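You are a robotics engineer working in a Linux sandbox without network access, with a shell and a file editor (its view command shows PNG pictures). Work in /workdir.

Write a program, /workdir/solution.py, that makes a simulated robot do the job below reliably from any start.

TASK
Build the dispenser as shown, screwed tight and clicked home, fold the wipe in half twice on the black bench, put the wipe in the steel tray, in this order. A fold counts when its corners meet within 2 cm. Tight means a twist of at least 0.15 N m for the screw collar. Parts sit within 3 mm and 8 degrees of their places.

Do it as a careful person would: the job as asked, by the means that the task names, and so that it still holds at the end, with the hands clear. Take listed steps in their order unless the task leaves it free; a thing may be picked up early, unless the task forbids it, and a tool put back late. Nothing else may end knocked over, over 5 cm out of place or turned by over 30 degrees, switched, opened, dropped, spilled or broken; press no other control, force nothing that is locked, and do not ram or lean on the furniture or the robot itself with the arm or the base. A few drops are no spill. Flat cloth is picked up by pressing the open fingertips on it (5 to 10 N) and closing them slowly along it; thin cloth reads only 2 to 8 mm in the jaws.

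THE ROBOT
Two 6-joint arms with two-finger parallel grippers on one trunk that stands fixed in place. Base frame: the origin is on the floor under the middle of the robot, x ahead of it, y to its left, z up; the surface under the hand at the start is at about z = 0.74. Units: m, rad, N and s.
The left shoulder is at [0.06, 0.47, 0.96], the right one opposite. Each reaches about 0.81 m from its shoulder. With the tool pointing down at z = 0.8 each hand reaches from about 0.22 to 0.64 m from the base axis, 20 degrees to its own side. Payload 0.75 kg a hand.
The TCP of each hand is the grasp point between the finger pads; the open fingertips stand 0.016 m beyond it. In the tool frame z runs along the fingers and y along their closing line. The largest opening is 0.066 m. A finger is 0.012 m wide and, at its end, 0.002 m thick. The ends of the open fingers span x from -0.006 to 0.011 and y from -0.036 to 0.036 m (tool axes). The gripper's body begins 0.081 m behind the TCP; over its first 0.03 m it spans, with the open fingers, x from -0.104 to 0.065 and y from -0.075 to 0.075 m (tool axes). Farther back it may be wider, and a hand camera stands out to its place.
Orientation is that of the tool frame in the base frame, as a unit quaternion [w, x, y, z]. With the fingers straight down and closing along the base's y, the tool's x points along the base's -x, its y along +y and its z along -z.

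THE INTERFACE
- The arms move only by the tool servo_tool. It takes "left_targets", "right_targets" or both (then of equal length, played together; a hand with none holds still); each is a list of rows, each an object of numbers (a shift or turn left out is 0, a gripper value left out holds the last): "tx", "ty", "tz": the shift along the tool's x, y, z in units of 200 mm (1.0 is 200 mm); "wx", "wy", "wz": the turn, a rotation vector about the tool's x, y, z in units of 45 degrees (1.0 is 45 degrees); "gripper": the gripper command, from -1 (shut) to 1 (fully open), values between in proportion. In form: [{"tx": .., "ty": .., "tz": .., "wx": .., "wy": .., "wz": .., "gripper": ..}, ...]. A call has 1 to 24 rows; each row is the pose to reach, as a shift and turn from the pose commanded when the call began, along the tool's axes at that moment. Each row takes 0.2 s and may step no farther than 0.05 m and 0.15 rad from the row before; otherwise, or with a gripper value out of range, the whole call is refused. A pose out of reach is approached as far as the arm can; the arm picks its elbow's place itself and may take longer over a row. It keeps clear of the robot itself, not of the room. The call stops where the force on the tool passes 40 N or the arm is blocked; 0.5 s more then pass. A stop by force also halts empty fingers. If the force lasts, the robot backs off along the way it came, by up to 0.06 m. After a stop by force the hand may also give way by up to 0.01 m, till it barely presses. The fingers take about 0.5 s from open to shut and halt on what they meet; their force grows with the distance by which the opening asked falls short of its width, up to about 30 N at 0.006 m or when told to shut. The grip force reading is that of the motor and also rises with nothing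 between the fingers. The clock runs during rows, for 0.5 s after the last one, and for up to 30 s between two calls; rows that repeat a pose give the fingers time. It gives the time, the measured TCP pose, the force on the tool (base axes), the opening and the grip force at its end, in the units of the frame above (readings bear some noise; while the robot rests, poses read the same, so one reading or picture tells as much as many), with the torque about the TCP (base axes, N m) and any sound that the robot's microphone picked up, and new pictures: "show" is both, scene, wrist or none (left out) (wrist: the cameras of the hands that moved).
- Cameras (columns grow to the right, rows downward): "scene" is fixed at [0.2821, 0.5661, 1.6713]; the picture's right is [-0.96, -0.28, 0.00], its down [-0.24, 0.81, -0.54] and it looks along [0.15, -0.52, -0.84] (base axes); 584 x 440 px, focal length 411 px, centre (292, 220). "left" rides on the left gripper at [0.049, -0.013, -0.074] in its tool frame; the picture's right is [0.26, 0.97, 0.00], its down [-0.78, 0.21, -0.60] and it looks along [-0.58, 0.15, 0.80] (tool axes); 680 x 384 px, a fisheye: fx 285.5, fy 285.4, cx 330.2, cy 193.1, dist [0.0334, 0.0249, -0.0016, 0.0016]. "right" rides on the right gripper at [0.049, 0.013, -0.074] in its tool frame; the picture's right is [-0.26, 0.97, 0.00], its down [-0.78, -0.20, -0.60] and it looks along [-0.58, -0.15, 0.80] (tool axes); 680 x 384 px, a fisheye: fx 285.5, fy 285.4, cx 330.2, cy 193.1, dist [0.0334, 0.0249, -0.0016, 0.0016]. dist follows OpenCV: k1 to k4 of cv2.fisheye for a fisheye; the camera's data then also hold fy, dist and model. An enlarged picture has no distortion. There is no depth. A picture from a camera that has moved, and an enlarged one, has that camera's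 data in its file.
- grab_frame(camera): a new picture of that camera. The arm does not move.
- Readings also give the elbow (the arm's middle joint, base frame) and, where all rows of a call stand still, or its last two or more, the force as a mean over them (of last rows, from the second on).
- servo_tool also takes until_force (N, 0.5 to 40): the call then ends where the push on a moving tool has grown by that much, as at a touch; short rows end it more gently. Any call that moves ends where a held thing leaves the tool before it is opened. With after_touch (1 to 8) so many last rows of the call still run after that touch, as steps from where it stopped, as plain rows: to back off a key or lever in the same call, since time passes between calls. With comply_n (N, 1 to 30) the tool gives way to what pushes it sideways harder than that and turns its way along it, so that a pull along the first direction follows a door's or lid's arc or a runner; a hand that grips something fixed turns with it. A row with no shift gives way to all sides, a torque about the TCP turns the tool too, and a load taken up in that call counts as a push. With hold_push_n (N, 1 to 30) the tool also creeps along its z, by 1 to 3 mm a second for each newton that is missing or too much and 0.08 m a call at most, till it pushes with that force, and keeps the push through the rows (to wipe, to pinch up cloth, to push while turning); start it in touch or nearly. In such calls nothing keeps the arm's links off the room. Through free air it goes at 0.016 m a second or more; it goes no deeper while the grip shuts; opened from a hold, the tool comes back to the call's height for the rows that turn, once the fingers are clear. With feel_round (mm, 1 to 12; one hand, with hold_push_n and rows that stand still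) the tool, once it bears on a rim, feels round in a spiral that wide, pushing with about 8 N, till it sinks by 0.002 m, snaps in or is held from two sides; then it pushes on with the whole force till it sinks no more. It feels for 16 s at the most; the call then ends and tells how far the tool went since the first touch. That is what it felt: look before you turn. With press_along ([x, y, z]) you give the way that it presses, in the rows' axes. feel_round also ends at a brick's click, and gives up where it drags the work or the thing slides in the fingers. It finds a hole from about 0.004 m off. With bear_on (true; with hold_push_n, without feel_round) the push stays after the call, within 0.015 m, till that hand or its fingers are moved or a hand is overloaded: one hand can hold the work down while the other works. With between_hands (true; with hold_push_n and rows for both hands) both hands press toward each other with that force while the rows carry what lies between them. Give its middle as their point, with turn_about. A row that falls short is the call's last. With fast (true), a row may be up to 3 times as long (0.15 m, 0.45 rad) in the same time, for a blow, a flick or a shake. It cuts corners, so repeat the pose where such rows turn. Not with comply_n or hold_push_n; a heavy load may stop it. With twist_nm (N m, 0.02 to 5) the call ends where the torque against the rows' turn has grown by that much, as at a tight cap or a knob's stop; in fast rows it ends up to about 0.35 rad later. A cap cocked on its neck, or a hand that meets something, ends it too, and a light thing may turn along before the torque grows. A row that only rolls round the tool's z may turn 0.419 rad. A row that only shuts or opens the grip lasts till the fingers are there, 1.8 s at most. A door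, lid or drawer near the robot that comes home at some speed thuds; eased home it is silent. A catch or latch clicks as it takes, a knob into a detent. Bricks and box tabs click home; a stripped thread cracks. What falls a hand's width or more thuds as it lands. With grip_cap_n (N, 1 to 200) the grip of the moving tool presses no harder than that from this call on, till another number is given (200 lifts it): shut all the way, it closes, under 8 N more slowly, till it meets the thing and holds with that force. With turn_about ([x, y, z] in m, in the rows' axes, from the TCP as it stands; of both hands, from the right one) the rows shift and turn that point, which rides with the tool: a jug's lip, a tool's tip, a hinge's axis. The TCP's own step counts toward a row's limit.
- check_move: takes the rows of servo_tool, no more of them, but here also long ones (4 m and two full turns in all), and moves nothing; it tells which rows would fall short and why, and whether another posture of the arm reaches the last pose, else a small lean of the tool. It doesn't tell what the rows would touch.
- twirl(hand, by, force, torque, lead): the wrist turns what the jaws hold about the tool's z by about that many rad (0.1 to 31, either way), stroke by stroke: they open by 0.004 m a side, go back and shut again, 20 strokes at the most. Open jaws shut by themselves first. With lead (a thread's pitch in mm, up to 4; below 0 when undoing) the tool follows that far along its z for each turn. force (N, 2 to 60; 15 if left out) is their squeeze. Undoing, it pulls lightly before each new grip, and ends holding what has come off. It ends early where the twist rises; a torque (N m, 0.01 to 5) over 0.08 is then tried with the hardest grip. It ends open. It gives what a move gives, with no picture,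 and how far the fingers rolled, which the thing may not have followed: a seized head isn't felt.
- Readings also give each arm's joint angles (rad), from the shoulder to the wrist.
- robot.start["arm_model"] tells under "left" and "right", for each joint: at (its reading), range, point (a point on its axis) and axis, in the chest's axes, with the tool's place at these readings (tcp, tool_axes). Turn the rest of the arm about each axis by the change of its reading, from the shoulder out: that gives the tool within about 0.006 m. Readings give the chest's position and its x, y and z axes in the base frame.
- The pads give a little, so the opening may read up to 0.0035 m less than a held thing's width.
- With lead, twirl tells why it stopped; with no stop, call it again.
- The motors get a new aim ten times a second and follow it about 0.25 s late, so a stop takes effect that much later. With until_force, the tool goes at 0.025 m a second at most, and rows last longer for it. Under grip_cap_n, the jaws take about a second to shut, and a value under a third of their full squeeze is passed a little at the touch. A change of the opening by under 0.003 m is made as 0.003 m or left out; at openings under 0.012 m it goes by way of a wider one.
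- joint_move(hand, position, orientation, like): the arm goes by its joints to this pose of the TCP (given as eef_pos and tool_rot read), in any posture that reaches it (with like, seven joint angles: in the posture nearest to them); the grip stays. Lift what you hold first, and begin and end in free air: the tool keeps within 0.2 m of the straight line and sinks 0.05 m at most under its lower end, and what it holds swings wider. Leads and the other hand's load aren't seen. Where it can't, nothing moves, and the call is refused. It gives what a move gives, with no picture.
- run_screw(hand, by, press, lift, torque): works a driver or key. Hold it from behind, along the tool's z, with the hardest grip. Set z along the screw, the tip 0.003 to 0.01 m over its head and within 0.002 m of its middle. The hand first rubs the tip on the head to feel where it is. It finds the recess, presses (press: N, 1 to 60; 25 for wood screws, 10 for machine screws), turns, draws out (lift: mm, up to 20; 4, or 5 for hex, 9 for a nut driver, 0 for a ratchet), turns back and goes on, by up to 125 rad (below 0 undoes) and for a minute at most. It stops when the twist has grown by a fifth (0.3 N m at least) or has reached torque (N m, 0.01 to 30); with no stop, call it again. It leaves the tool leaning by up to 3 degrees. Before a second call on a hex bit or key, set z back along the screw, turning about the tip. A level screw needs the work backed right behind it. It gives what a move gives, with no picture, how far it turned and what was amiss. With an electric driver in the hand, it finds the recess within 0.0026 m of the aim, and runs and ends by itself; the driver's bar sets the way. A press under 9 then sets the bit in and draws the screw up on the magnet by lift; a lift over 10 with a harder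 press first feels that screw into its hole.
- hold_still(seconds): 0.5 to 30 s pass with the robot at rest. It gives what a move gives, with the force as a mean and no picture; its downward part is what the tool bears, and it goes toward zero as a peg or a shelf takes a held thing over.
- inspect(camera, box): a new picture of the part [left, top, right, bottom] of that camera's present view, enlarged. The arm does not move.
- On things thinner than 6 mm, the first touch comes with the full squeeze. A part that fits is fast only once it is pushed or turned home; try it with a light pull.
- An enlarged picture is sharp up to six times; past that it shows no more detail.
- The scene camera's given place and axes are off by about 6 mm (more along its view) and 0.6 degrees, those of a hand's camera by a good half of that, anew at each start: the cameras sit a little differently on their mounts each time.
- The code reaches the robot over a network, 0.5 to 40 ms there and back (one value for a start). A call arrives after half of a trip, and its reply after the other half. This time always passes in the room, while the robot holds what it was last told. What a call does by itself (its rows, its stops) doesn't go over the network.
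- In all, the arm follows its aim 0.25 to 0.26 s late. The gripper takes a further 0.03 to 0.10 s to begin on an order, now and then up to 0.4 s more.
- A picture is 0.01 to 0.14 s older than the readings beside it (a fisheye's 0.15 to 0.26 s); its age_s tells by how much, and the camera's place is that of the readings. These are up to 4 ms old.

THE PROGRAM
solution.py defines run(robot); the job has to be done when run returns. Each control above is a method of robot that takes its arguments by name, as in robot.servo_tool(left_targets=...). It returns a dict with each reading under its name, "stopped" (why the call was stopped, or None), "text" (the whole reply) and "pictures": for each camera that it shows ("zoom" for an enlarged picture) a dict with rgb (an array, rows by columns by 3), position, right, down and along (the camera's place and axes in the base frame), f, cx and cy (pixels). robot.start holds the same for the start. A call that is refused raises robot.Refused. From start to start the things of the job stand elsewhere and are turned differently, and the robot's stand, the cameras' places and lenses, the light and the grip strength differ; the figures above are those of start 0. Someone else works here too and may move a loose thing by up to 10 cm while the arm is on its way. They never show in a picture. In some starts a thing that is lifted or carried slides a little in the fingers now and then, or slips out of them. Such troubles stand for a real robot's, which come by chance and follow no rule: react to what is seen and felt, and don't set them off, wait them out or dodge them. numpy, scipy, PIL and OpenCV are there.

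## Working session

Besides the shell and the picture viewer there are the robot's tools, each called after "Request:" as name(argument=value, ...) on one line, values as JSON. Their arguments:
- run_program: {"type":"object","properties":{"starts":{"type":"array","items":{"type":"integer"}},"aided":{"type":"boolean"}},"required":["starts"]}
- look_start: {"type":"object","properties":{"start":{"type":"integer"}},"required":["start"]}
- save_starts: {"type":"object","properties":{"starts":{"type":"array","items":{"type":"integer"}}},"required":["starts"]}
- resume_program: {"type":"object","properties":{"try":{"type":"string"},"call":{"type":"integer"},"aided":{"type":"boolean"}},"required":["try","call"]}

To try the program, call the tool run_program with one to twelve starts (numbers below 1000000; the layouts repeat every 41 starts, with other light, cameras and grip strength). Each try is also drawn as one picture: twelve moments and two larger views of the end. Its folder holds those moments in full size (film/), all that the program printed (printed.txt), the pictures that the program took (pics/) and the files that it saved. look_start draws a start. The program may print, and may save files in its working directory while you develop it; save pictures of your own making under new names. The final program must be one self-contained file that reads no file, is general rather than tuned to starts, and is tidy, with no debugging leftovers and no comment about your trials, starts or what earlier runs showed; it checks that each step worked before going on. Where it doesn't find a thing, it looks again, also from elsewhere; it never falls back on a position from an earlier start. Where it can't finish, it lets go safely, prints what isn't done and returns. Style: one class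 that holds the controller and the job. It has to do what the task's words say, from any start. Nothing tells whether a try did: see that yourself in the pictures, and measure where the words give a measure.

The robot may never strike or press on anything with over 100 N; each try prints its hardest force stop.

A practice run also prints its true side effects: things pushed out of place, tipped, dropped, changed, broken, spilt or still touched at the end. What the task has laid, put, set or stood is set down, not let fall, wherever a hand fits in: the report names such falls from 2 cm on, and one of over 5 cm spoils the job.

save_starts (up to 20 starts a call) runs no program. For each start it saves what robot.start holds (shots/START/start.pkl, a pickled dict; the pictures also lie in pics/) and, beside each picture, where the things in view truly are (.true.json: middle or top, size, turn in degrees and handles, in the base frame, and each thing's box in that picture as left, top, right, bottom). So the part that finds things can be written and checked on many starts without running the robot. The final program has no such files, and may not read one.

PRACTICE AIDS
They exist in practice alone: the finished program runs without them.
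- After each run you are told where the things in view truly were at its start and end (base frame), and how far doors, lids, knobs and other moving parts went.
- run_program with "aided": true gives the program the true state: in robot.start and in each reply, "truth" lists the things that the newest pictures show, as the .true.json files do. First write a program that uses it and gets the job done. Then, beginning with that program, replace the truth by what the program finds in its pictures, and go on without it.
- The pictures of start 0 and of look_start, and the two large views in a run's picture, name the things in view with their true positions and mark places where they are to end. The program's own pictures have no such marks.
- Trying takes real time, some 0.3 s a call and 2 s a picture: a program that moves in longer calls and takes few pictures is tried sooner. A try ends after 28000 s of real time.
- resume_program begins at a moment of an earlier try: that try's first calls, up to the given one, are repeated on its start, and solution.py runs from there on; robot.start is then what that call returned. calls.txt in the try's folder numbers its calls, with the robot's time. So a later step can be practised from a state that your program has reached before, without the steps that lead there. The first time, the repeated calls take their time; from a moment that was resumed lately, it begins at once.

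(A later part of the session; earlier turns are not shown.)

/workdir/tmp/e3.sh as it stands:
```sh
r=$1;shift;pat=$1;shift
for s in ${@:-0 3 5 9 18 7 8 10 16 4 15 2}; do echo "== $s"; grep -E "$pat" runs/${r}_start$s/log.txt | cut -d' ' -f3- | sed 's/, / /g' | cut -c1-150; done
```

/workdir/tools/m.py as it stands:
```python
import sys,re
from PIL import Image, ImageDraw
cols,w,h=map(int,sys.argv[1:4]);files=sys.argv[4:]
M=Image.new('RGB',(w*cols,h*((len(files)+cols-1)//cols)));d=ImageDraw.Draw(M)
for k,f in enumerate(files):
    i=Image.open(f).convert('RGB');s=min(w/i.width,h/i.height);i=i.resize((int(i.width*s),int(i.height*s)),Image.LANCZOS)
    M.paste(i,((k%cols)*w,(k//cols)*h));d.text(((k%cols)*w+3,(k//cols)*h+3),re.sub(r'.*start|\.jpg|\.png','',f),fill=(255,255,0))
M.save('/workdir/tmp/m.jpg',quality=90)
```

View /workdir/tmp/m.jpg

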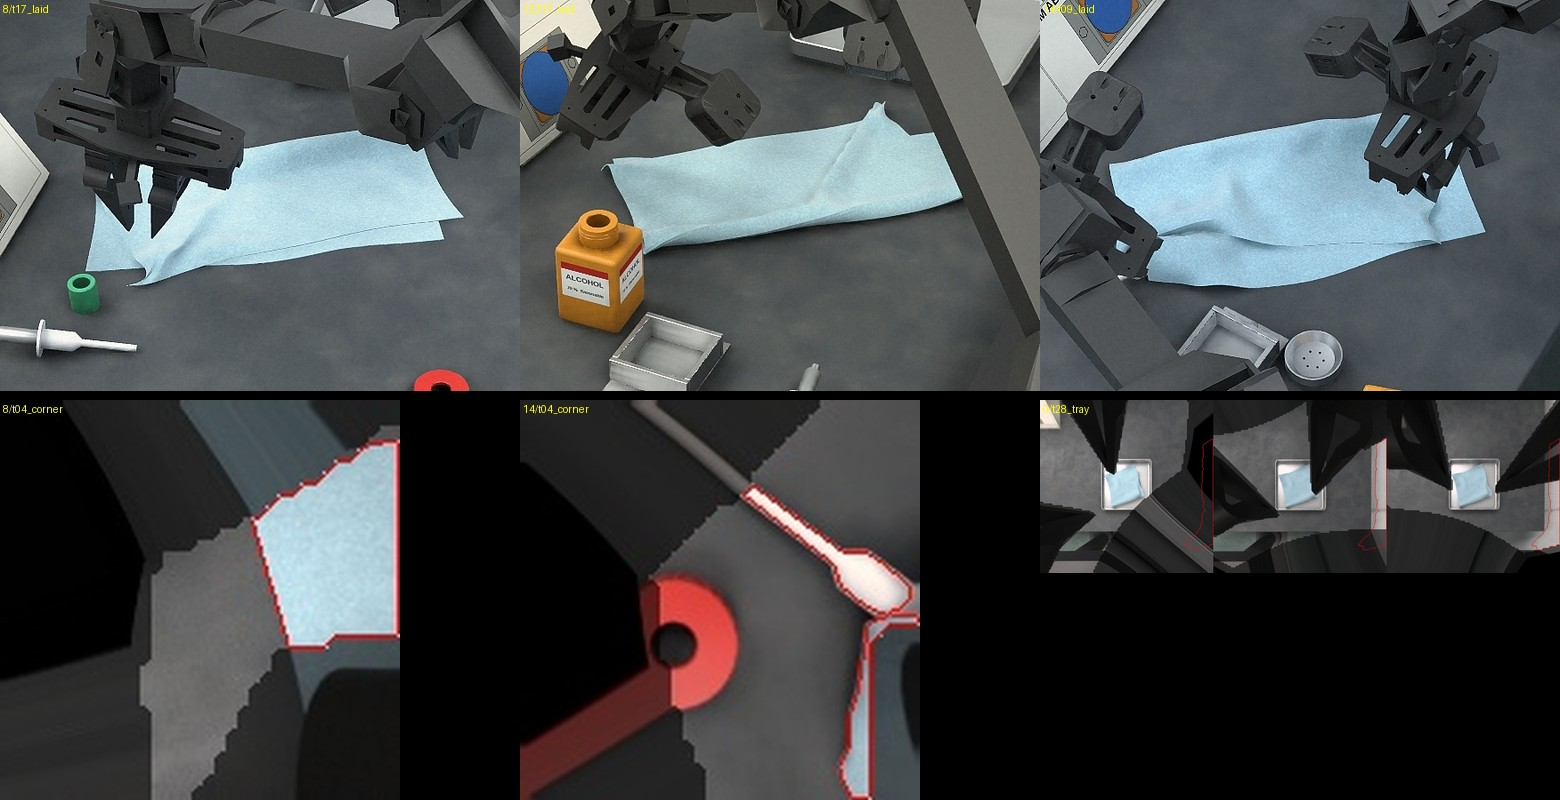

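```bash
cd /workdir && for s in 0 3 16 13 19 2 11 47 1; do echo == $s; awk '/PLAN 2/{f=1} /PLAN 3/{exit} f{print}' runs/036_start$s/log.txt | grep -E "SEEN|AT |stance|WIDTHS|!!|smooth (l|r)" | cut -d' ' -f3- | sed 's/, / /g; s/the force on the tool passed its limit//; s/(the readings.*//; s/; the commanded.*//' | cut -c1-200; done
```

```text
== 0
SEEN 2 l (1 -2) truth (10 4 3) (1 -1 1) bare 523 blunt 1.1 #15
stance left [ 0.361 -0.059  0.74 ] yaw -13.2921 lean 0.6000 cost 1.0111 seen [-0.2  2.3  0. ]
SEEN 2 r (-2 11) truth  bare 529 blunt 2.4 #16
stance right [ 0.414 -0.151  0.74 ] yaw 88.1671 lean 0.5880 cost 1.3135 seen [-7.7  8.1  0. ]
  !! servo_tool stopped in row 6 (left hand): the held thing left the tool
WIDTHS 0.0040 0.0032
stances haul ((0 bend 1 6 yaw 1 52 56)) ((0 bend 3 5 yaw 70 48 65))
stances return ((0 bend 1 6 yaw 1 52 56) (-1 bend 71 5 yaw -2 -35 57)) ((0 bend 3 5 yaw 70 48 65) (0 bend 20 4 yaw 58 48 65))
SEEN 2 l (-3 11) truth (2 19 2) (2 18 1) bare 632 blunt 9.4 #17
stances lay ((2 bend 37 26 yaw 36 69 65) (5 bend 53 71 yaw 84 43 79) (6 bend 60 76 yaw 82 36 66)) ((4 bend 40 32 yaw 4 17 94) (7 bend 52 70 yaw -33 -3 101) (8 bend 44 87 yaw -47 -9 80))
AT 2 down l tip (37 29 23) corners (5 8 5) (46 32 37) (43 33 45) (6 8 1) w 2.5
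AT 2 down r tip (38 26 15) corners  w 3.2
smooth left 1.0365 [ 0.237 -0.44  -0.   ]
smooth right 107.3573 [-142.5  264.     0. ]
== 3
SEEN 2 l (-1 -1) truth (8 0 3) (1 2 1) bare 498 blunt 0.2 #12
stance left [ 0.351 -0.097  0.74 ] yaw -10.9237 lean 0.6860 cost 2.5437 seen [-1.6  0.4  0. ]
SEEN 2 r (-6 9) truth  bare 311 blunt 1.5 #13
stance right [ 0.424 -0.176  0.74 ] yaw 90.5355 lean 0.6500 cost 0.5127 seen [-10.9   2.    0. ]
WIDTHS 0.0029 0.0029
stances haul ((0 bend 9 5 yaw 8 32 53)) ((0 bend 1 9 yaw 74 42 64))
stances return ((0 bend 9 5 yaw 8 32 53) (-1 bend 61 8 yaw -14 1 64)) ((0 bend 1 9 yaw 74 42 64) (0 bend 18 1 yaw 63 42 64))
SEEN 2 l (2 13) truth (12 15 17) (6 17 1) bare 604 blunt 4.6 #14
stances lay ((1 bend 31 25 yaw 45 70 78) (4 bend 53 64 yaw 80 60 67) (6 bend 58 71 yaw 81 50 56)) ((4 bend 48 27 yaw 13 4 85) (8 bend 40 82 yaw -45 -17 86) (9 bend 45 86 yaw -45 -28 76))
AT 2 down l tip (37 27 19) corners (7 -5 13) (42 29 30) (37 27 36) (9 4 1) w 2.9
AT 2 down r tip (39 27 13) corners  w 2.9
smooth left 0.9986 [ 0.335 -0.372 -0.   ]
== 16
SEEN 2 l (3 -1) truth (12 6 4) (1 2 1) bare 524 blunt 1.6 #12
stance left [ 0.315 -0.006  0.74 ] yaw -19.5451 lean 0.5500 cost 0.7816 seen [2.3 2.5 0. ]
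SEEN 2 r (-4 9) truth  bare 348 blunt 2.4 #13
stance right [ 0.354 -0.105  0.74 ] yaw 70.4549 lean 0.8000 cost 1.2900 seen [-7.3  7.   0. ]
WIDTHS 0.0027 0.0020
stances haul ((0 bend 3 7 yaw -6 59 55)) ((0 bend 5 2 yaw 52 21 60))
stances return ((0 bend 3 7 yaw -6 59 55) (0 bend 72 3 yaw -14 -28 46)) ((0 bend 1 7 yaw 54 35 66) (0 bend 1 3 yaw 46 68 66))
SEEN 2 l (9 2) truth (15 9 1) (17 6 1) bare 588 blunt 8.1 #14
stances lay ((2 bend 42 20 yaw 16 85 45) (7 bend 72 69 yaw 58 65 37) (7 bend 82 56 yaw 44 65 37)) ((2 bend 28 15 yaw 1 39 99) (5 bend 52 54 yaw -31 25 93) (7 bend 53 67 yaw -43 -3 81))
AT 2 down l tip (37 29 22) corners (9 -2 2) (42 29 36) (38 29 45) (13 3 0) w 2.7
AT 2 down r tip (39 32 17) corners  w 2.0
smooth left 0.5455 [ 100.3 -229.    -0. ]
smooth right 0.8933 [-0.14   0.321  0.   ]
== 13
SEEN 2 l (3 -2) truth (14 3 3) (6 0 1) bare 526 blunt 0.9 #15
stance left [ 0.396 -0.108  0.74 ] yaw -22.8649 lean 0.7350 cost 2.6413 seen [1.6 3.4 0. ]
SEEN 2 r (-4 9) truth  bare 483 blunt 2.0 #16
stance right [ 0.45  -0.201  0.74 ] yaw 78.5942 lean 0.6000 cost 0.6972 seen [-7.9  5.5  0. ]
  !! servo_tool stopped in row 6 (right hand): the held thing left the tool
WIDTHS 0.0026 0.0022
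stances haul ((0 bend 2 1 yaw -4 41 62)) ((0 bend 2 5 yaw 65 54 54))
stances return ((0 bend 2 1 yaw -4 41 62) (-2 bend 59 1 yaw -3 -25 71)) ((0 bend 2 5 yaw 65 54 54) (0 bend 16 2 yaw 55 54 54))
SEEN 2 l (8 9) truth (15 12 16) (9 12 1) bare 610 blunt 6.1 #17
stances lay ((2 bend 20 20 yaw 51 48 111) (5 bend 38 70 yaw 91 33 85) (6 bend 20 85 yaw 116 13 80)) ((4 bend 55 30 yaw 8 8 75) (8 bend 41 88 yaw -57 -13 80) (10 bend 61 84 yaw -42 -25 72))
AT 2 down l tip (36 31 25) corners (15 4 11) (41 30 40) (36 26 47) (14 7 0) w 2.6
AT 2 down r tip (39 36 19) corners  w 2.2
smooth left 1.9165 [ 0.332 -0.559 -0.   ]
== 19
SEEN 2 l (3 -2) truth (11 3 4) (5 -1 1) bare 526 blunt 0.9 #15
stance left [ 0.364 -0.051  0.74 ] yaw -26.3284 lean 0.5500 cost 0.5818 seen [2.7 2.9 0. ]
SEEN 2 r (-3 10) truth  bare 401 blunt 1.8 #16
stance right [ 0.392 -0.154  0.74 ] yaw 63.6716 lean 0.8000 cost 0.9891 seen [-6.2  8.8  0. ]
  !! servo_tool stopped in row 8 (right hand):  at 40 N 
WIDTHS 0.0026 0.0019
stances haul ((0 bend 4 3 yaw -13 48 47)) ((0 bend 2 1 yaw 47 28 57))
stances return ((0 bend 4 3 yaw -13 48 47) (-1 bend 70 7 yaw -17 -28 57)) ((0 bend 2 1 yaw 47 28 57) (0 bend 4 2 yaw 37 57 67))
SEEN 2 l (15 -23) truth (18 -26 1) (15 -21 1) bare 542 blunt 1.7 #17
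stances lay ((2 bend 36 21 yaw 39 52 93) (6 bend 58 70 yaw 76 46 79) (7 bend 60 81 yaw 83 27 70)) ((2 bend 32 20 yaw -4 29 92) (5 bend 13 76 yaw -80 -4 95) (7 bend 34 80 yaw -66 -13 75))
AT 2 down l tip (38 29 21) corners (5 -14 11) (43 27 42) (38 23 49) (6 -5 1) w 2.6
AT 2 down r tip (40 35 19) corners  w 1.5
smooth left 0.7650 [ 0.162 -0.42  -0.   ]
smooth right 0.9472 [-108.1  279.9    0. ]
== 2
SEEN 2 l (2 1) truth (3 2 1) (3 5 1) bare 527 blunt 1.5 #15
stance left [0.364 0.011 0.74 ] yaw -13.9202 lean 0.5500 cost 0.4835 seen [2.  0.2 0. ]
SEEN 2 r (1 7) truth  bare 524 blunt 2.1 #16
stance right [ 0.418 -0.081  0.74 ] yaw 76.0798 lean 0.8000 cost 1.0321 seen [-3.2  6.4  0. ]
  !! servo_tool stopped in row 9 (right hand):  at 40 N 
  !! servo_tool stopped in row 2 (right hand):  at 40 N 
WIDTHS 0.0024 0.0020
stances haul ((0 bend 1 7 yaw 0 52 56)) ((0 bend 1 1 yaw 60 36 57))
stances return ((0 bend 1 7 yaw 0 52 56) (-1 bend 69 4 yaw -8 -23 49)) ((0 bend 1 1 yaw 60 36 57) (0 bend 15 4 yaw 48 36 57))
SEEN 2 l (13 -26) truth (22 -26 13) (12 -14 1) bare 607 blunt 0.6 #17
stances lay ((2 bend 48 28 yaw 36 67 45) (9 bend 110 41 yaw 35 38 29) (10 bend 110 41 yaw 35 38 29)) ((3 bend 39 26 yaw -1 -5 87) (6 bend 26 73 yaw -59 -25 91) (8 bend 36 77 yaw -59 -50 75))
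AT 2 down l tip (37 28 16) corners (10 -22 18) (54 22 24) (45 23 35) (3 -2 1) w 2.4
AT 2 down r tip (38 30 18) corners  w 2.0
smooth left 0.5120 [ 111.7 -165.9   -0. ]
smooth left 1.3972 [ 0.335 -0.498 -0.   ]
== 11
SEEN 2 r (0 4) truth (8 -1 1) (0 1 1) bare 487 blunt 1.6 #15
stance right [ 0.34  -0.197  0.74 ] yaw 26.8878 lean 0.6370 cost 2.0057 seen [0.2 3.6 0. ]
SEEN 2 l (4 1) truth  bare 601 blunt 6.0 #16
stance left [ 0.357 -0.088  0.74 ] yaw -51.6530 lean 0.5500 cost 0.7892 seen [ 3.7 -1.2  0. ]
  !! servo_tool stopped in row 11 (right hand):  at 42 N 
  !! servo_tool stopped in row 3 (right hand):  at 43 N 
  !! servo_tool stopped in row 3 (right hand):  at 40 N 
  !! servo_tool stopped in row 1 (right hand):  at 40 N 
WIDTHS 0.0014 0.0022
stances haul ((0 bend 1 11 yaw 14 37 56)) ((0 bend 8 4 yaw -37 39 50))
stances return ((0 bend 1 11 yaw 14 37 56) (0 bend 68 15 yaw 20 -38 65)) ((0 bend 7 11 yaw -35 38 65) (1 bend 21 7 yaw -19 36 80))
SEEN 2 r (-7 14) truth (5 39 2) (-5 10 1) bare 559 blunt 4.4 #17
stances lay ((1 bend 25 21 yaw -23 79 71) (5 bend 67 46 yaw -37 64 72) (6 bend 71 50 yaw -40 49 73)) ((4 bend 53 27 yaw 15 26 76) (8 bend 50 88 yaw 74 11 76) (10 bend 51 101 yaw 84 -18 59))
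AT 2 down r tip (36 26 17) corners (9 21 10) (23 8 2) (20 -8 1) (36 27 25) w 1.3
AT 2 down l tip (36 27 18) corners  w 2.0
smooth right 0.4137 [  7.6 149.8   0. ]
smooth right 0.4359 [ 12.7 249.7   0. ]
== 47
SEEN 2 r (1 0) truth (2 1 9) (2 1 1) bare 487 blunt 1.6 #19
stance right [ 0.361 -0.202  0.74 ] yaw 27.2306 lean 0.6860 cost 1.5507 seen [0.5 0.2 0. ]
SEEN 2 l (2 -4) truth  bare 538 blunt 2.7 #20
stance left [ 0.376 -0.084  0.74 ] yaw -231.3103 lean 0.5000 cost 0.6728 seen [2.2 4.  0. ]
  !! servo_tool stopped in row 9 (right hand):  at 40 N 
  !! servo_tool stopped in row 3 (right hand):  at 40 N 
WIDTHS 0.0015 0.0022
stances haul ((0 bend 1 10 yaw 14 36 56)) ((1 bend 4 2 yaw -202 40 50))
  !! servo_tool stopped in row 20 (right hand): the held thing left the tool
stances return ((0 bend 1 10 yaw 14 36 56) (0 bend 79 2 yaw 6 -71 38)) ((1 bend 4 2 yaw -202 40 50) (1 bend 26 2 yaw -203 38 65))
SEEN 2 r (5 -1) truth (17 5 2) (2 -1 1) bare 533 blunt 1.8 #21
stances lay ((1 bend 24 19 yaw -22 81 68) (4 bend 67 41 yaw -36 66 70) (5 bend 71 45 yaw -39 51 71)) ((5 bend 47 32 yaw -153 7 91) (9 bend 26 93 yaw -82 -38 87) (10 bend 10 97 yaw -67 -38 87))
AT 2 down r tip (41 24 9) corners (0 27 12) (34 -5 2) (20 -13 1) w 0.0
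AT 2 down l tip (36 26 20) corners  w 2.2
smooth right 0.4095 [ 13.  149.4   0. ]
smooth right 0.4642 [ 26.1 298.9   0. ]
== 1
SEEN 2 r (-1 1) truth (-1 5 1) (1 4 1) bare 340 blunt 2.6 #12
stance right [0.349 0.005 0.74 ] yaw 9.8889 lean 0.6500 cost 0.5081 seen [-0.3  1.7  0. ]
SEEN 2 l (9 5) truth  bare 532 blunt 2.3 #13
stance left [0.42  0.088 0.74 ] yaw -68.6519 lean 0.4900 cost 2.1741 seen [ 4.3 -9.3  0. ]
WIDTHS 0.0014 0.0024
stances haul ((0 bend 5 4 yaw -3 55 53)) ((0 bend 3 3 yaw -59 49 35))
stances return ((0 bend 5 4 yaw -3 55 53) (-1 bend 70 9 yaw -6 -44 68)) ((0 bend 3 3 yaw -59 49 35) (1 bend 26 1 yaw -48 40 47))
SEEN 2 r (-7 4) truth (5 12 2) (-4 6 1) bare 637 blunt 8.8 #14
stances lay ((1 bend 28 20 yaw -40 82 72) (5 bend 60 59 yaw -73 62 67) (6 bend 75 50 yaw -54 66 47)) ((5 bend 70 26 yaw -19 21 50) (8 bend 37 92 yaw 65 -3 87) (11 bend 48 106 yaw 67 -20 58))
AT 2 down r tip (36 25 17) corners (38 25 27) (15 0 2) (11 -6 1) (38 25 27) w 1.4
AT 2 down l tip (37 28 19) corners  w 2.4
smooth right 0.5533 [163.3 251.7   0. ]
smooth right 1.6774 [0.354 0.545 0.   ]
```

```bash
cd /workdir && grep -A14 "^FIRST_FOLD" tmp/06_parts_035.py; grep -A32 "def fold_again" tmp/70_wipe_035.py; for r in 034 035 036; do for d in runs/${r}_*; do echo $d $(grep WIDTHS $d/log.txt | cut -d' ' -f4- | tr '\n' '|') $(grep -c "left the tool" $d/log.txt); done; done
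```

```text
FIRST_FOLD = Record(
    gap=0.13, opening=0.052, bite=0.012, slide=0.011, lean=0, slack=0.018, drift=0.014, steer=1, exit=(0, 0, 0.045),
    legs=[([(-0.038, 0.016, 0.325, 0.8, 0, 1)], 0.02, 0), ([(0.152, 0.016, 0.125, 0.8, 0, 1)], 0.044, 0),
          ([(0.12, 0.016, 0.1, 0.6, 0, 1), (0.078, 0.016, 0.066, 0.4, 0, 1)], 0.02, 0.045),
          ([(0.042, 0.016, 0.042, 0.1, 0, 1), (0.016, 0.015, 0.024, 0, 0, 2), (0.009, 0.015, 0.012, 0, 0, 2)], 0.012, 0)])
SECOND_FOLD = Record(
    gap=0.053, opening=OPENING, bite=0.014, slide=0.012, lean=0.5, slack=0.024, drift=0.006, steer=0.8, exit=(-0.02, -0.02, 0.04),
    legs=[([(0.215, 0.021, 0.115, 0, 1, 2)], 0.02, 0),
          ([(0.19, 0.021, 0.095, 0, 1, 2), (0.14, 0.02, 0.09, 0, 1.4, 2)], 0.02, 0.06),
          ([(0.08, 0.019, 0.064, 0, 2.2, 2), (0.044, 0.018, 0.04, 0, 3, 2), (0.017, 0.018, 0.015, 0, 3, 2)], 0.012, 0)])
TRAY_LAYING = Record(
    gap=np.inf, opening=OPENING, bite=0.012, slide=0.01, lean=0, slack=0.024, drift=0, exit=(0, 0, 0.05),
    legs=[([(0.19, 0.19, 0.045, 0, 0, 1)], 0.014, 0),
          ([(0.11, 0.11, 0.045, 0, 0, 1), (0.05, 0.05, 0.03, 0, 0, 1), (0.015, 0.015, 0.014, 0, 0, 2)], 0.014, 0)])
HAULS = 0.17, 0.12              # how far the halved wipe may be drawn back before its end is turned over
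runs/034_start0 0
runs/034_start10 0
runs/034_start15 0
runs/034_start16 0
runs/034_start18 0
runs/034_start2 0
runs/034_start3 0
runs/034_start4 0
runs/034_start5 0
runs/034_start7 0
runs/034_start8 0
runs/034_start9 0
runs/035_start0 0
runs/035_start10 0
runs/035_start15 0
runs/035_start16 0
runs/035_start18 0
runs/035_start2 0
runs/035_start3 0
runs/035_start4 1
runs/035_start5 0
runs/035_start7 2
runs/035_start8 0
runs/035_start9 0
runs/036_start0 0.0018 0.0018|0.0040 0.0032|0.0018| 1
runs/036_start1 0.0018 0.0018|0.0014 0.0024|0.0018| 0
runs/036_start11 0.0018 0.0020|0.0014 0.0022|0.0025| 0
runs/036_start12 0.0011 0.0022| 0
runs/036_start13 0.0019 0.0015|0.0026 0.0022|0.0019| 1
runs/036_start14 0.0021 0.0018|0.0018 0.0024|0.0018| 2
runs/036_start16 0.0020 0.0020|0.0027 0.0020|0.0024| 0
runs/036_start19 0.0019 0.0022|0.0026 0.0019|0.0019| 0
runs/036_start2 0.0022 0.0021|0.0024 0.0020|0.0016| 0
runs/036_start3 0.0022 0.0018|0.0029 0.0029|0.0018| 0
runs/036_start47 0.0019 0.0021|0.0015 0.0022|0.0030| 1
runs/036_start8 0.0025 0.0012| 0
```

```bash
cd /workdir && bash tmp/e3.sh 035 "AT 2 down l|AT 2 down r tip.*\(.*\(|STACK 2 (laid|smooth)|STACK 3|!!" | sed 's/the force on the tool passed its limit//; s/(the readings.*//; s/; the commanded.*//'
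```

```text
== 0
AT 2 down l tip (19 26 17) corners (-9 4 4) (17 26 29) (14 25 32) (-8 5 1) w 2.2
AT 2 down r tip (24 36 22) corners (27 122 29) (24 123 32) w 2.2
STACK 2 laidl (-9 21 1) (-1 -3 2) (10 -5 20) (8 -7 23) max 25 ring 25
STACK 2 smoothC (0 21 1) (-2 -2 1) (-1 -8 4) (-2 -8 6) max 10 ring 10
STACK 2 smoothM (-1 33 1) (-2 -3 1) (-1 -9 4) (-1 -10 6) max 12 ring 12
== 3
AT 2 down l tip (21 25 21) corners (-24 8 9) (27 28 28) (29 30 32) (-25 10 1) w 2.5
AT 2 down r tip (24 34 19) corners (52 118 28) (54 116 32) w 1.4
STACK 2 laidl (-26 10 1) (1 -4 7) (3 -4 24) (61 19 42) max 76 ring 76
STACK 2 smoothC (-18 8 1) (0 -4 1) (-4 -9 2) (5 -15 10) max 18 ring 18
STACK 2 smoothM (-14 15 1) (0 -6 1) (-3 -10 2) (5 -16 10) max 20 ring 20
== 5
AT 2 down l tip (23 24 18) corners (-11 8 10) (-1 30 5) (20 28 33) (-8 8 1) w 2.0
STACK 2 laidl (-7 9 1) (-5 -1 6) (7 22 4) (11 -14 15) max 37 ring 37
STACK 2 smoothC (-5 9 1) (-5 -1 4) (4 22 4) (8 -16 6) max 38 ring 38
STACK 2 smoothM (-4 14 1) (-5 -1 3) (5 20 4) (9 -19 3) max 40 ring 40
== 9
AT 2 down l tip (21 24 19) corners (-1 4 7) (23 30 23) (22 29 30) (-9 12 1) w 1.9
AT 2 down r tip (26 39 20) corners (40 114 23) (39 115 30) w 2.3
STACK 2 laidl (-17 23 1) (7 -8 1) (19 -3 23) (20 -9 17) max 30 ring 28
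STACK 2 smoothC (-12 24 1) (7 -8 0) (2 -1 13) (10 -6 4) max 16 ring 16
STACK 2 smoothM (-8 31 1) (6 -8 1) (2 -1 14) (14 -20 0) max 26 ring 26
== 18
  !! servo_tool stopped in row 9 (right hand):  at 40 N 
  !! servo_tool stopped in row 3 (right hand):  at 40 N 
AT 2 down l tip (21 25 21) corners (-20 13 4) (14 21 26) (15 21 35) (-23 12 1) w 2.3
STACK 2 laidl (-24 11 1) (3 1 1) (24 5 20) (22 -2 18) max 31 ring 29
STACK 2 smoothC (-20 16 1) (2 1 1) (14 2 8) (16 -1 9) max 18 ring 18
STACK 2 smoothM (-22 26 1) (2 -1 0) (12 1 9) (12 -17 8) max 23 ring 23
== 7
  !! servo_tool stopped in row 6 (left hand): the held thing left the tool
  !! servo_tool stopped in row 4 (right hand): the held thing left the tool
AT 2 down l tip (23 24 20) corners (-25 17 6) (28 25 26) (26 23 32) (-28 14 1) w 2.3
STACK 2 laidl (-26 11 1) (1 1 2) (18 -2 25) (18 7 25) max 32 ring 32
STACK 2 smoothC (-21 8 1) (2 1 4) (8 -4 9) (8 4 10) max 14 ring 14
STACK 2 smoothM (-21 20 1) (3 0 4) (8 -5 8) (8 3 9) max 13 ring 13
== 8
AT 2 down l tip (19 24 18) corners (-33 37 12) (18 25 31) (21 26 44) (-38 19 1) w 2.2
AT 2 down r tip (26 28 14) corners (28 116 31) w 2.2
STACK 2 laidl (-38 19 1) (4 20 11) (16 -14 26) (17 -22 29) max 47 ring 40
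STACK 2 smoothC (-40 24 1) (5 24 9) (7 -13 8) (8 -24 5) max 48 ring 37
STACK 2 smoothM (-40 26 1) (4 24 9) (7 -14 5) (8 -28 3) max 52 ring 38
== 10
AT 2 down l tip (21 26 23) corners (-19 6 6) (23 24 41) (25 27 47) (-19 6 1) w 2.9
STACK 2 laidl (-19 5 1) (0 -1 2) (2 -5 15) (1 0 22) max 22 ring 22
STACK 2 smoothC (-14 8 1) (1 -3 0) (0 -7 2) (-5 -5 6) max 9 ring 9
STACK 2 smoothM (-18 19 1) (1 -3 0) (-1 -7 2) (-3 -9 6) max 11 ring 11
== 16
AT 2 down l tip (18 30 22) corners (-15 2 22) (21 35 36) (17 34 35) (-24 -2 1) w 2.4
AT 2 down r tip (25 34 18) corners (47 110 36) (43 112 35) w 2.0
STACK 2 laidl (-26 -6 1) (7 -4 15) (18 3 59) (67 54 29) max 90 ring 90
STACK 2 smoothC (-11 -7 1) (1 -6 6) (15 -46 10) (61 -4 37) max 71 ring 71
STACK 2 smoothM (-3 -3 1) (2 -8 6) (16 -46 11) (61 -6 38) max 72 ring 72
== 4
  !! servo_tool stopped in row 13 (left hand): the held thing left the tool
AT 2 down l tip (22 22 18) corners (-26 4 8) (7 11 25) (27 17 39) (-23 5 1) w 1.8
STACK 2 laidl (-23 5 1) (-2 -2 7) (18 18 31) (73 18 22) max 79 ring 78
STACK 2 smoothC (-26 13 1) (-3 -4 0) (-6 0 6) (-4 -10 17) max 20 ring 20
STACK 2 smoothM (-26 22 1) (-3 -5 0) (-8 3 4) (-7 -9 15) max 19 ring 19
== 15
AT 2 down l tip (20 25 19) corners (-11 17 7) (19 24 22) (24 23 30) (-15 11 1) w 1.9
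STACK 2 laidl (-16 14 1) (4 4 3) (9 9 18) (16 -2 20) max 25 ring 25
STACK 2 smoothC (-8 12 1) (3 4 1) (2 10 12) (3 1 7) max 16 ring 13
STACK 2 smoothM (-9 17 1) (3 3 1) (3 8 11) (5 -11 5) max 20 ring 20
== 2
  !! servo_tool heard: thud thud
AT 2 down l tip (20 24 19) corners (-20 28 14) (26 22 32) (26 24 38) (-20 -7 1) w 2.0
AT 2 down r tip (25 28 18) corners (34 115 32) (34 113 38) w 2.5
STACK 2 laidl (-20 -7 1) (-2 37 10) (24 1 24) (19 5 22) max 47 ring 47
STACK 2 smoothC (-14 -3 1) (-3 35 10) (18 -8 10) (16 -2 9) max 48 ring 48
STACK 2 smoothM (-14 8 1) (-2 35 9) (18 -9 10) (17 -2 8) max 48 ring 48
```

```bash
cd /workdir && f=""; for s in 0 3 16 19; do d=runs/036_start$s; f="$f $(ls $d/*down.jpg | sed -n 2p) $(ls $d/*laid.jpg | sed -n 2p) $(ls $d/*found.jpg | tail -1)"; done; python tools/m.py 3 520 390 $f
```

```text
(no output)
```

View /workdir/tmp/m.jpg

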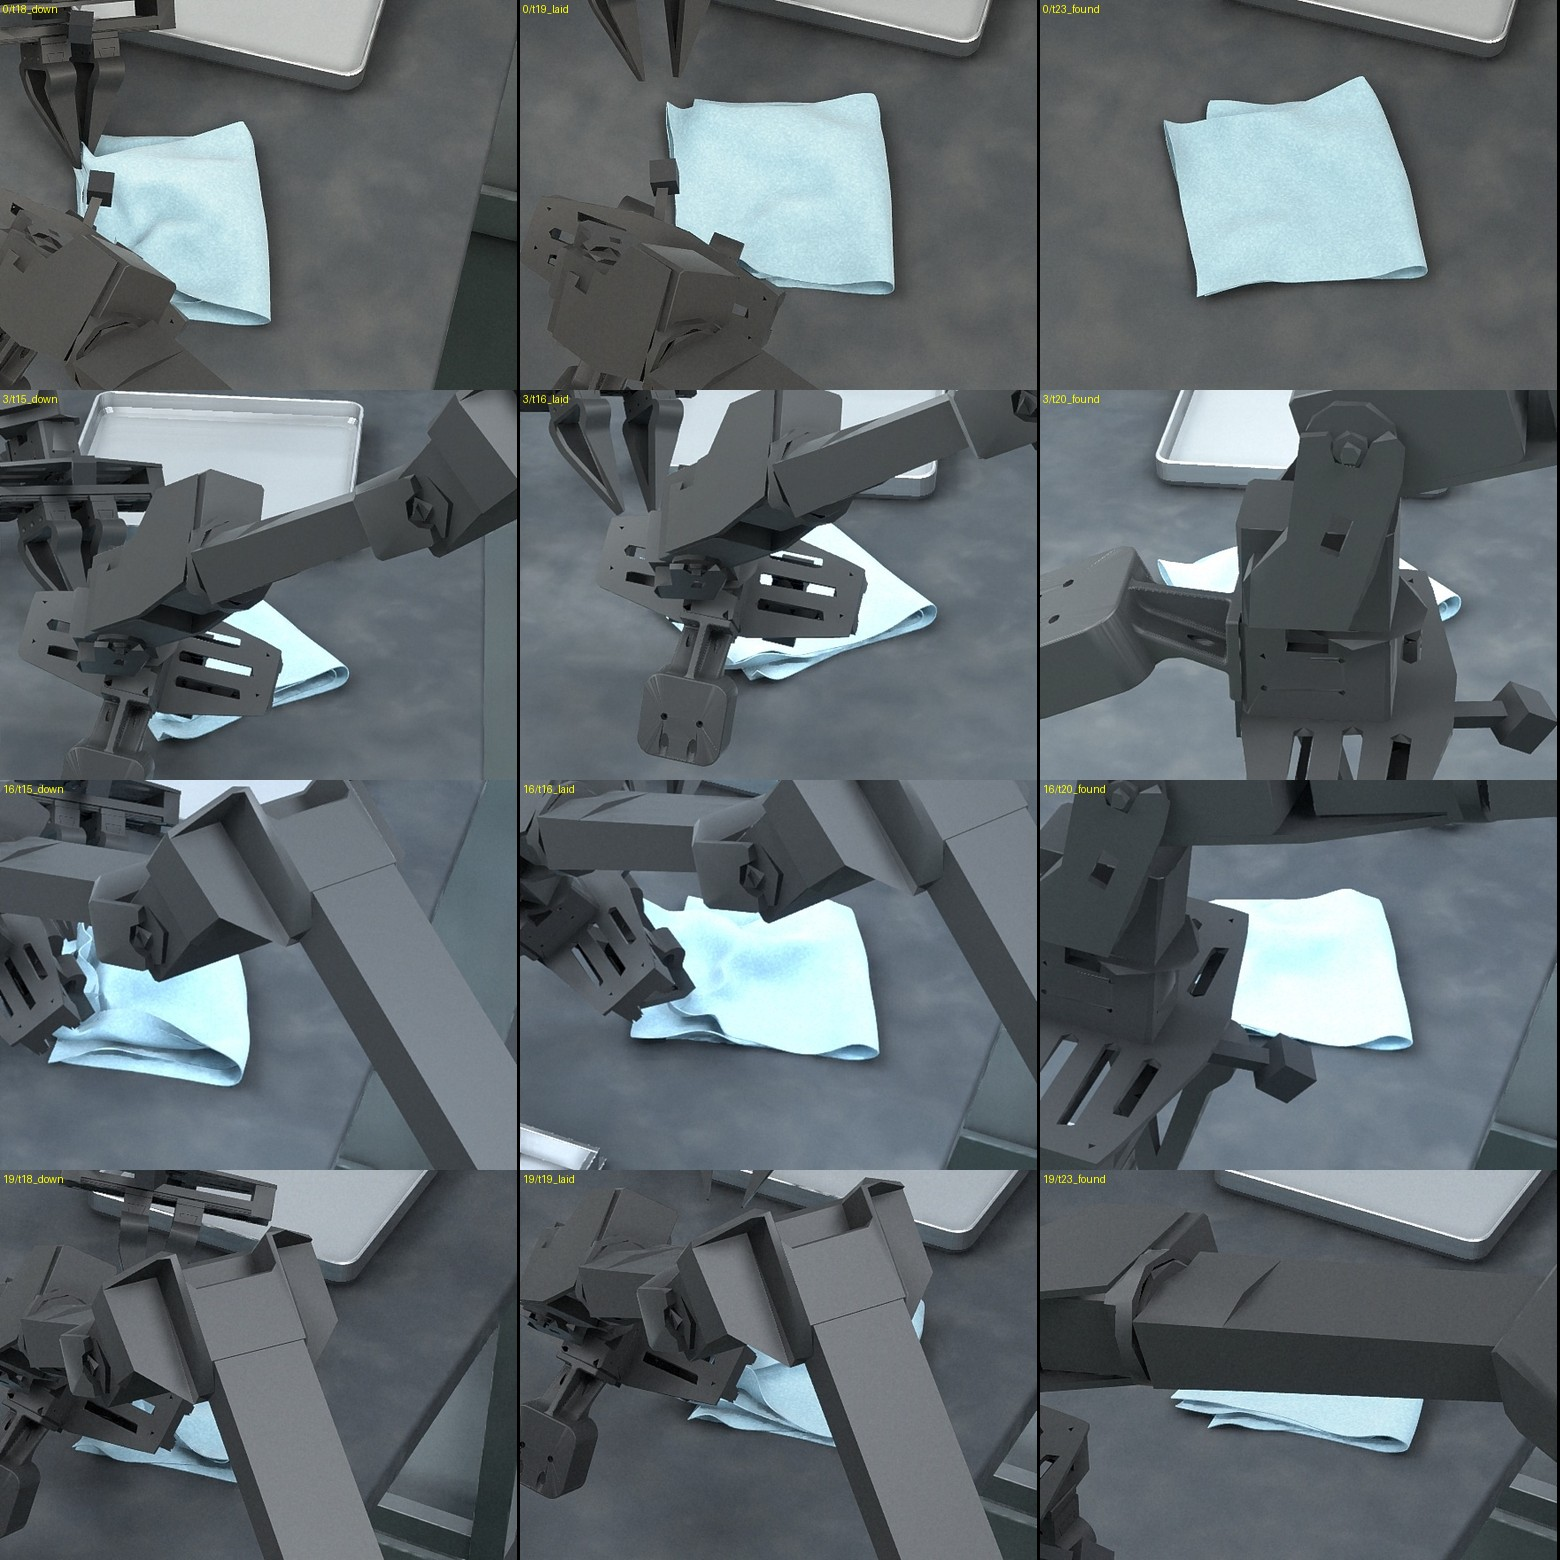

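```bash
cd /workdir && grep -n "drift\|steer" -B12 -A12 tmp/70_wipe_035.py | sed -n 1,80p; bash tmp/e3.sh 035 "SEEN 2|SEEN.*fold|^.{0,20}width|WIDTH" | head -70
```

```text
126-        yaws = rough + np.clip(wrap(azimuth(rest[:, 0] + np.cross(rest[:, 1], Z)) - rough), -0.5, 0.5)
127-        yaws, leans = np.add.outer(twists, yaws).ravel(), np.tile(LEANS, (len(twists), 1))
128-        T = self.tiptoe(apply(target, spot), yaws, leans)
129-        costs = care * np.arccos(np.clip((np.sum(T[:, :3, :3] * wanted, (1, 2)) - 1) / 2, -1, 1)) ** 2
130-        costs += 3 * np.repeat(twists, len(LEANS)) ** 2
131-        if watch:
132-            here, around = self.tool(route.arm), apply(target, lathe((0, 15), (0, 40))[::6])
133-            around = apply(here, (around - T[:, None, :3, 3]) @ T[:, :3, :3]).reshape(-1, 3)
134-            costs -= 5 * self.in_sight(self.imagine(route.arm, here), around).reshape(len(T), -1).mean(1)
135-        stance = self.stance(route.arm, target, route.style.gap, [spot], yaws, leans, costs)
136-        bend = np.abs(turn_vector(self.tiptoe(0, stance.yaw, stance.lean)[:3, :3] @ wanted.T) @ target[:3, 1::-1])
137-        stance.rest = np.degrees(bend)  # dev
138:        return self.displaced(stance, target[:3, :2] @ bend * route.style.drift)
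139-
140-    def plan_route(self, arm, source, target, style, limit):
141-        """How a hand, either way round, can bring a part of the wipe from source to target at a cost under the limit."""
142-        best, way = Record(cost=np.inf), azimuth(source[:3, 3] - arm.shoulder)
143-        for yaw in way + wrap(self.bisector(source) - way + np.array([0, np.pi] * int(limit > 0))):
144-            route = Record(arm=arm, source=source, target=target, style=style, yaw=yaw,
145-                           turn=wrap(azimuth(target[:, 1]) - azimuth(source[:, 1])))
146-            route.pinch, ends = self.pinching(route), [stops[-1] for stops, _, _ in style.legs]
147-            route.cost = route.pinch.cost
148-            route.cost += self.bias(route)  # dev
149-            for stop in (ends[-1], *ends[:-1][:2]):
150-                if route.cost < min(limit, best.cost):
--
317-        self.routes = routes  # dev
318-        self.probe('wipe', 'down')  # dev
319-        self.call('servo_tool', **{route.arm.name + '_targets': [{'gripper': self.grip_value(route.style.slack)}] * 3 for route in routes})
320-        for route in routes:
321-            self.carry([[self.displaced(route.stance, route.target[:3, :3] @ shift)] for shift in (0 * Z, route.style.exit)], 0.01)
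322-        self.probe('wipe', 'laid', [routes[0].arm])  # dev
323-
324-    def aim_at_corners(self, routes, reach):
325-        """Look where the corners lie that the held ones are to meet."""
326-        misses = np.array([self.seen(route, self.find_corner(route.arm, route.target, reach)) for route in routes])
327-        along = unit(sum(route.target[:3, 0] for route in routes))
328-        ahead = np.outer(misses @ along, along)
329:        for route, shift in zip(routes, ahead + routes[0].style.steer * (misses - ahead).mean(0)):
330-            route.target = shifted(route.target, shift)
331-
332-    def bring(self, routes):
333-        """Pinch the wipe and follow the planned routes."""
334-        self.routes = routes  # dev
335-        self.pinch(routes)
336-        for leg in range(len(routes[0].style.legs)):
337-            self.follow(routes, leg)
338-
339-    def plan_smoothing(self, corner):
340-        """The best stance of either hand for walking along a side of the folded wipe to a corner."""
341-        spots, options = [(x, 0.02, 0) for x in (0.09, 0.02)], []
== 0
TIPS set ((316 115 3) (307 -167 3)) WIDTH 51.8 51.8
TIPS shut ((321 108 3) (309 -163 3)) WIDTH 1.8 1.8
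TIPS down ((525 143 8) (334 -48 11)) WIDTH 1.4 1.4
TIPS laid ((526 147 50) (330 -52 49)) WIDTH 17.6 17.6
TIPS set ((333 -49 7) (408 -125 6)) WIDTH 65.9 65.5
TIPS shut ((337 -51 6) (411 -115 6)) WIDTH 4.0 2.2
TIPS leg ((272 -120 107) (348 -186 114)) WIDTH 3.6 2.2
TIPS leg ((318 -73 86) (396 -138 91)) WIDTH 3.6 2.2
TIPS leg ((428 22 17) (490 -33 23)) WIDTH 2.2 2.2
TIPS down ((428 22 17) (492 -36 22)) WIDTH 2.2 2.2
TIPS laid ((427 51 53) (540 -67 42)) WIDTH 24.1 24.1
== 3
TIPS set ((340 123 1) (344 -155 -1)) WIDTH 51.8 51.8
TIPS shut ((343 116 1) (342 -147 -2)) WIDTH 2.2 2.2
TIPS down ((510 122 11) (313 -61 11)) WIDTH 2.2 2.2
TIPS laid ((513 126 55) (309 -62 50)) WIDTH 18.0 18.0
TIPS set ((305 -59 3) (379 -147 2)) WIDTH 65.5 65.9
TIPS shut ((306 -61 3) (378 -139 1)) WIDTH 2.9 1.4
TIPS leg ((238 -126 112) (309 -199 115)) WIDTH 2.5 1.4
TIPS leg ((289 -82 88) (360 -155 92)) WIDTH 2.5 1.4
TIPS leg ((400 16 19) (471 -33 19)) WIDTH 2.5 1.4
TIPS down ((402 16 21) (474 -35 19)) WIDTH 2.5 1.4
TIPS laid ((399 44 56) (520 -56 53)) WIDTH 24.5 24.5
== 5
TIPS set ((369 160 1) (367 -119 -1)) WIDTH 52.1 51.8
TIPS shut ((382 160 0) (366 -107 -1)) WIDTH 2.2 1.9
TIPS down ((538 168 6) (338 -17 8)) WIDTH 2.0 1.9
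TIPS laid ((538 168 50) (336 -16 48)) WIDTH 18.0 17.9
TIPS set ((328 -11 3) (413 -108 2)) WIDTH 65.8 65.8
TIPS shut ((334 -15 2) (419 -99 2)) WIDTH 2.2 2.8
TIPS leg ((264 -76 107) (338 -159 113)) WIDTH 2.0 2.6
TIPS leg ((316 -33 86) (388 -114 89)) WIDTH 2.0 2.5
TIPS leg ((436 45 17) (501 -23 16)) WIDTH 2.0 2.5
TIPS down ((435 45 18) (501 -23 16)) WIDTH 2.0 2.5
TIPS laid ((435 75 50) (528 -25 54)) WIDTH 24.0 24.5
== 9
TIPS set ((315 197 1) (291 -80 5)) WIDTH 52.1 51.7
TIPS shut ((318 193 1) (288 -70 4)) WIDTH 2.3 1.5
TIPS down ((520 167 4) (309 0 8)) WIDTH 1.9 1.5
TIPS laid ((523 171 49) (306 -2 47)) WIDTH 17.9 18.2
TIPS set ((312 1 5) (381 -91 7)) WIDTH 65.7 65.4
TIPS shut ((313 2 4) (378 -83 7)) WIDTH 2.3 2.3
TIPS leg ((238 -64 110) (311 -144 115)) WIDTH 1.9 2.3
TIPS leg ((291 -22 86) (364 -100 90)) WIDTH 1.9 2.3
TIPS leg ((400 58 17) (459 6 21)) WIDTH 1.9 2.3
TIPS down ((402 58 19) (461 3 20)) WIDTH 1.9 2.3
TIPS laid ((402 87 52) (518 -33 45)) WIDTH 23.9 24.3
== 18
TIPS set ((308 146 2) (316 -133 2)) WIDTH 52.1 51.8
TIPS shut ((313 139 2) (317 -125 3)) WIDTH 1.7 1.7
TIPS down ((552 109 7) (311 -12 11)) WIDTH 1.7 1.7
TIPS laid ((555 111 52) (310 -15 49)) WIDTH 17.8 17.8
TIPS set ((308 -5 4) (360 -114 6)) WIDTH 66.0 65.3
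TIPS shut ((315 -9 4) (365 -101 6)) WIDTH 3.0 2.6
TIPS leg ((227 -56 112) (281 -150 114)) WIDTH 2.6 2.3
TIPS leg ((286 -25 87) (343 -117 89)) WIDTH 2.6 2.3
TIPS leg ((397 33 19) (435 -44 17)) WIDTH 2.3 2.3
TIPS down ((396 32 21) (439 -46 16)) WIDTH 2.3 2.3
TIPS laid ((402 61 53) (474 -64 55)) WIDTH 24.4 24.4
== 7
TIPS set ((275 134 2) (288 -148 -1)) WIDTH 52.1 52.1
TIPS shut ((277 124 2) (290 -138 0)) WIDTH 2.3 1.9
TIPS down ((514 94 6) (313 -87 11)) WIDTH 1.9 1.9
TIPS laid ((519 97 50) (311 -88 53)) WIDTH 17.9 17.9
TIPS set ((313 -87 6) (389 -176 3)) WIDTH 65.4 66.1
TIPS shut ((317 -88 5) (389 -172 3)) WIDTH 2.3 2.7
TIPS leg ((245 -156 104) (323 -231 114)) WIDTH 2.3 2.3
TIPS leg ((295 -110 83) (375 -184 91)) WIDTH 2.3 2.3
TIPS leg ((397 -20 20) (468 -79 15)) WIDTH 2.3 2.3
```

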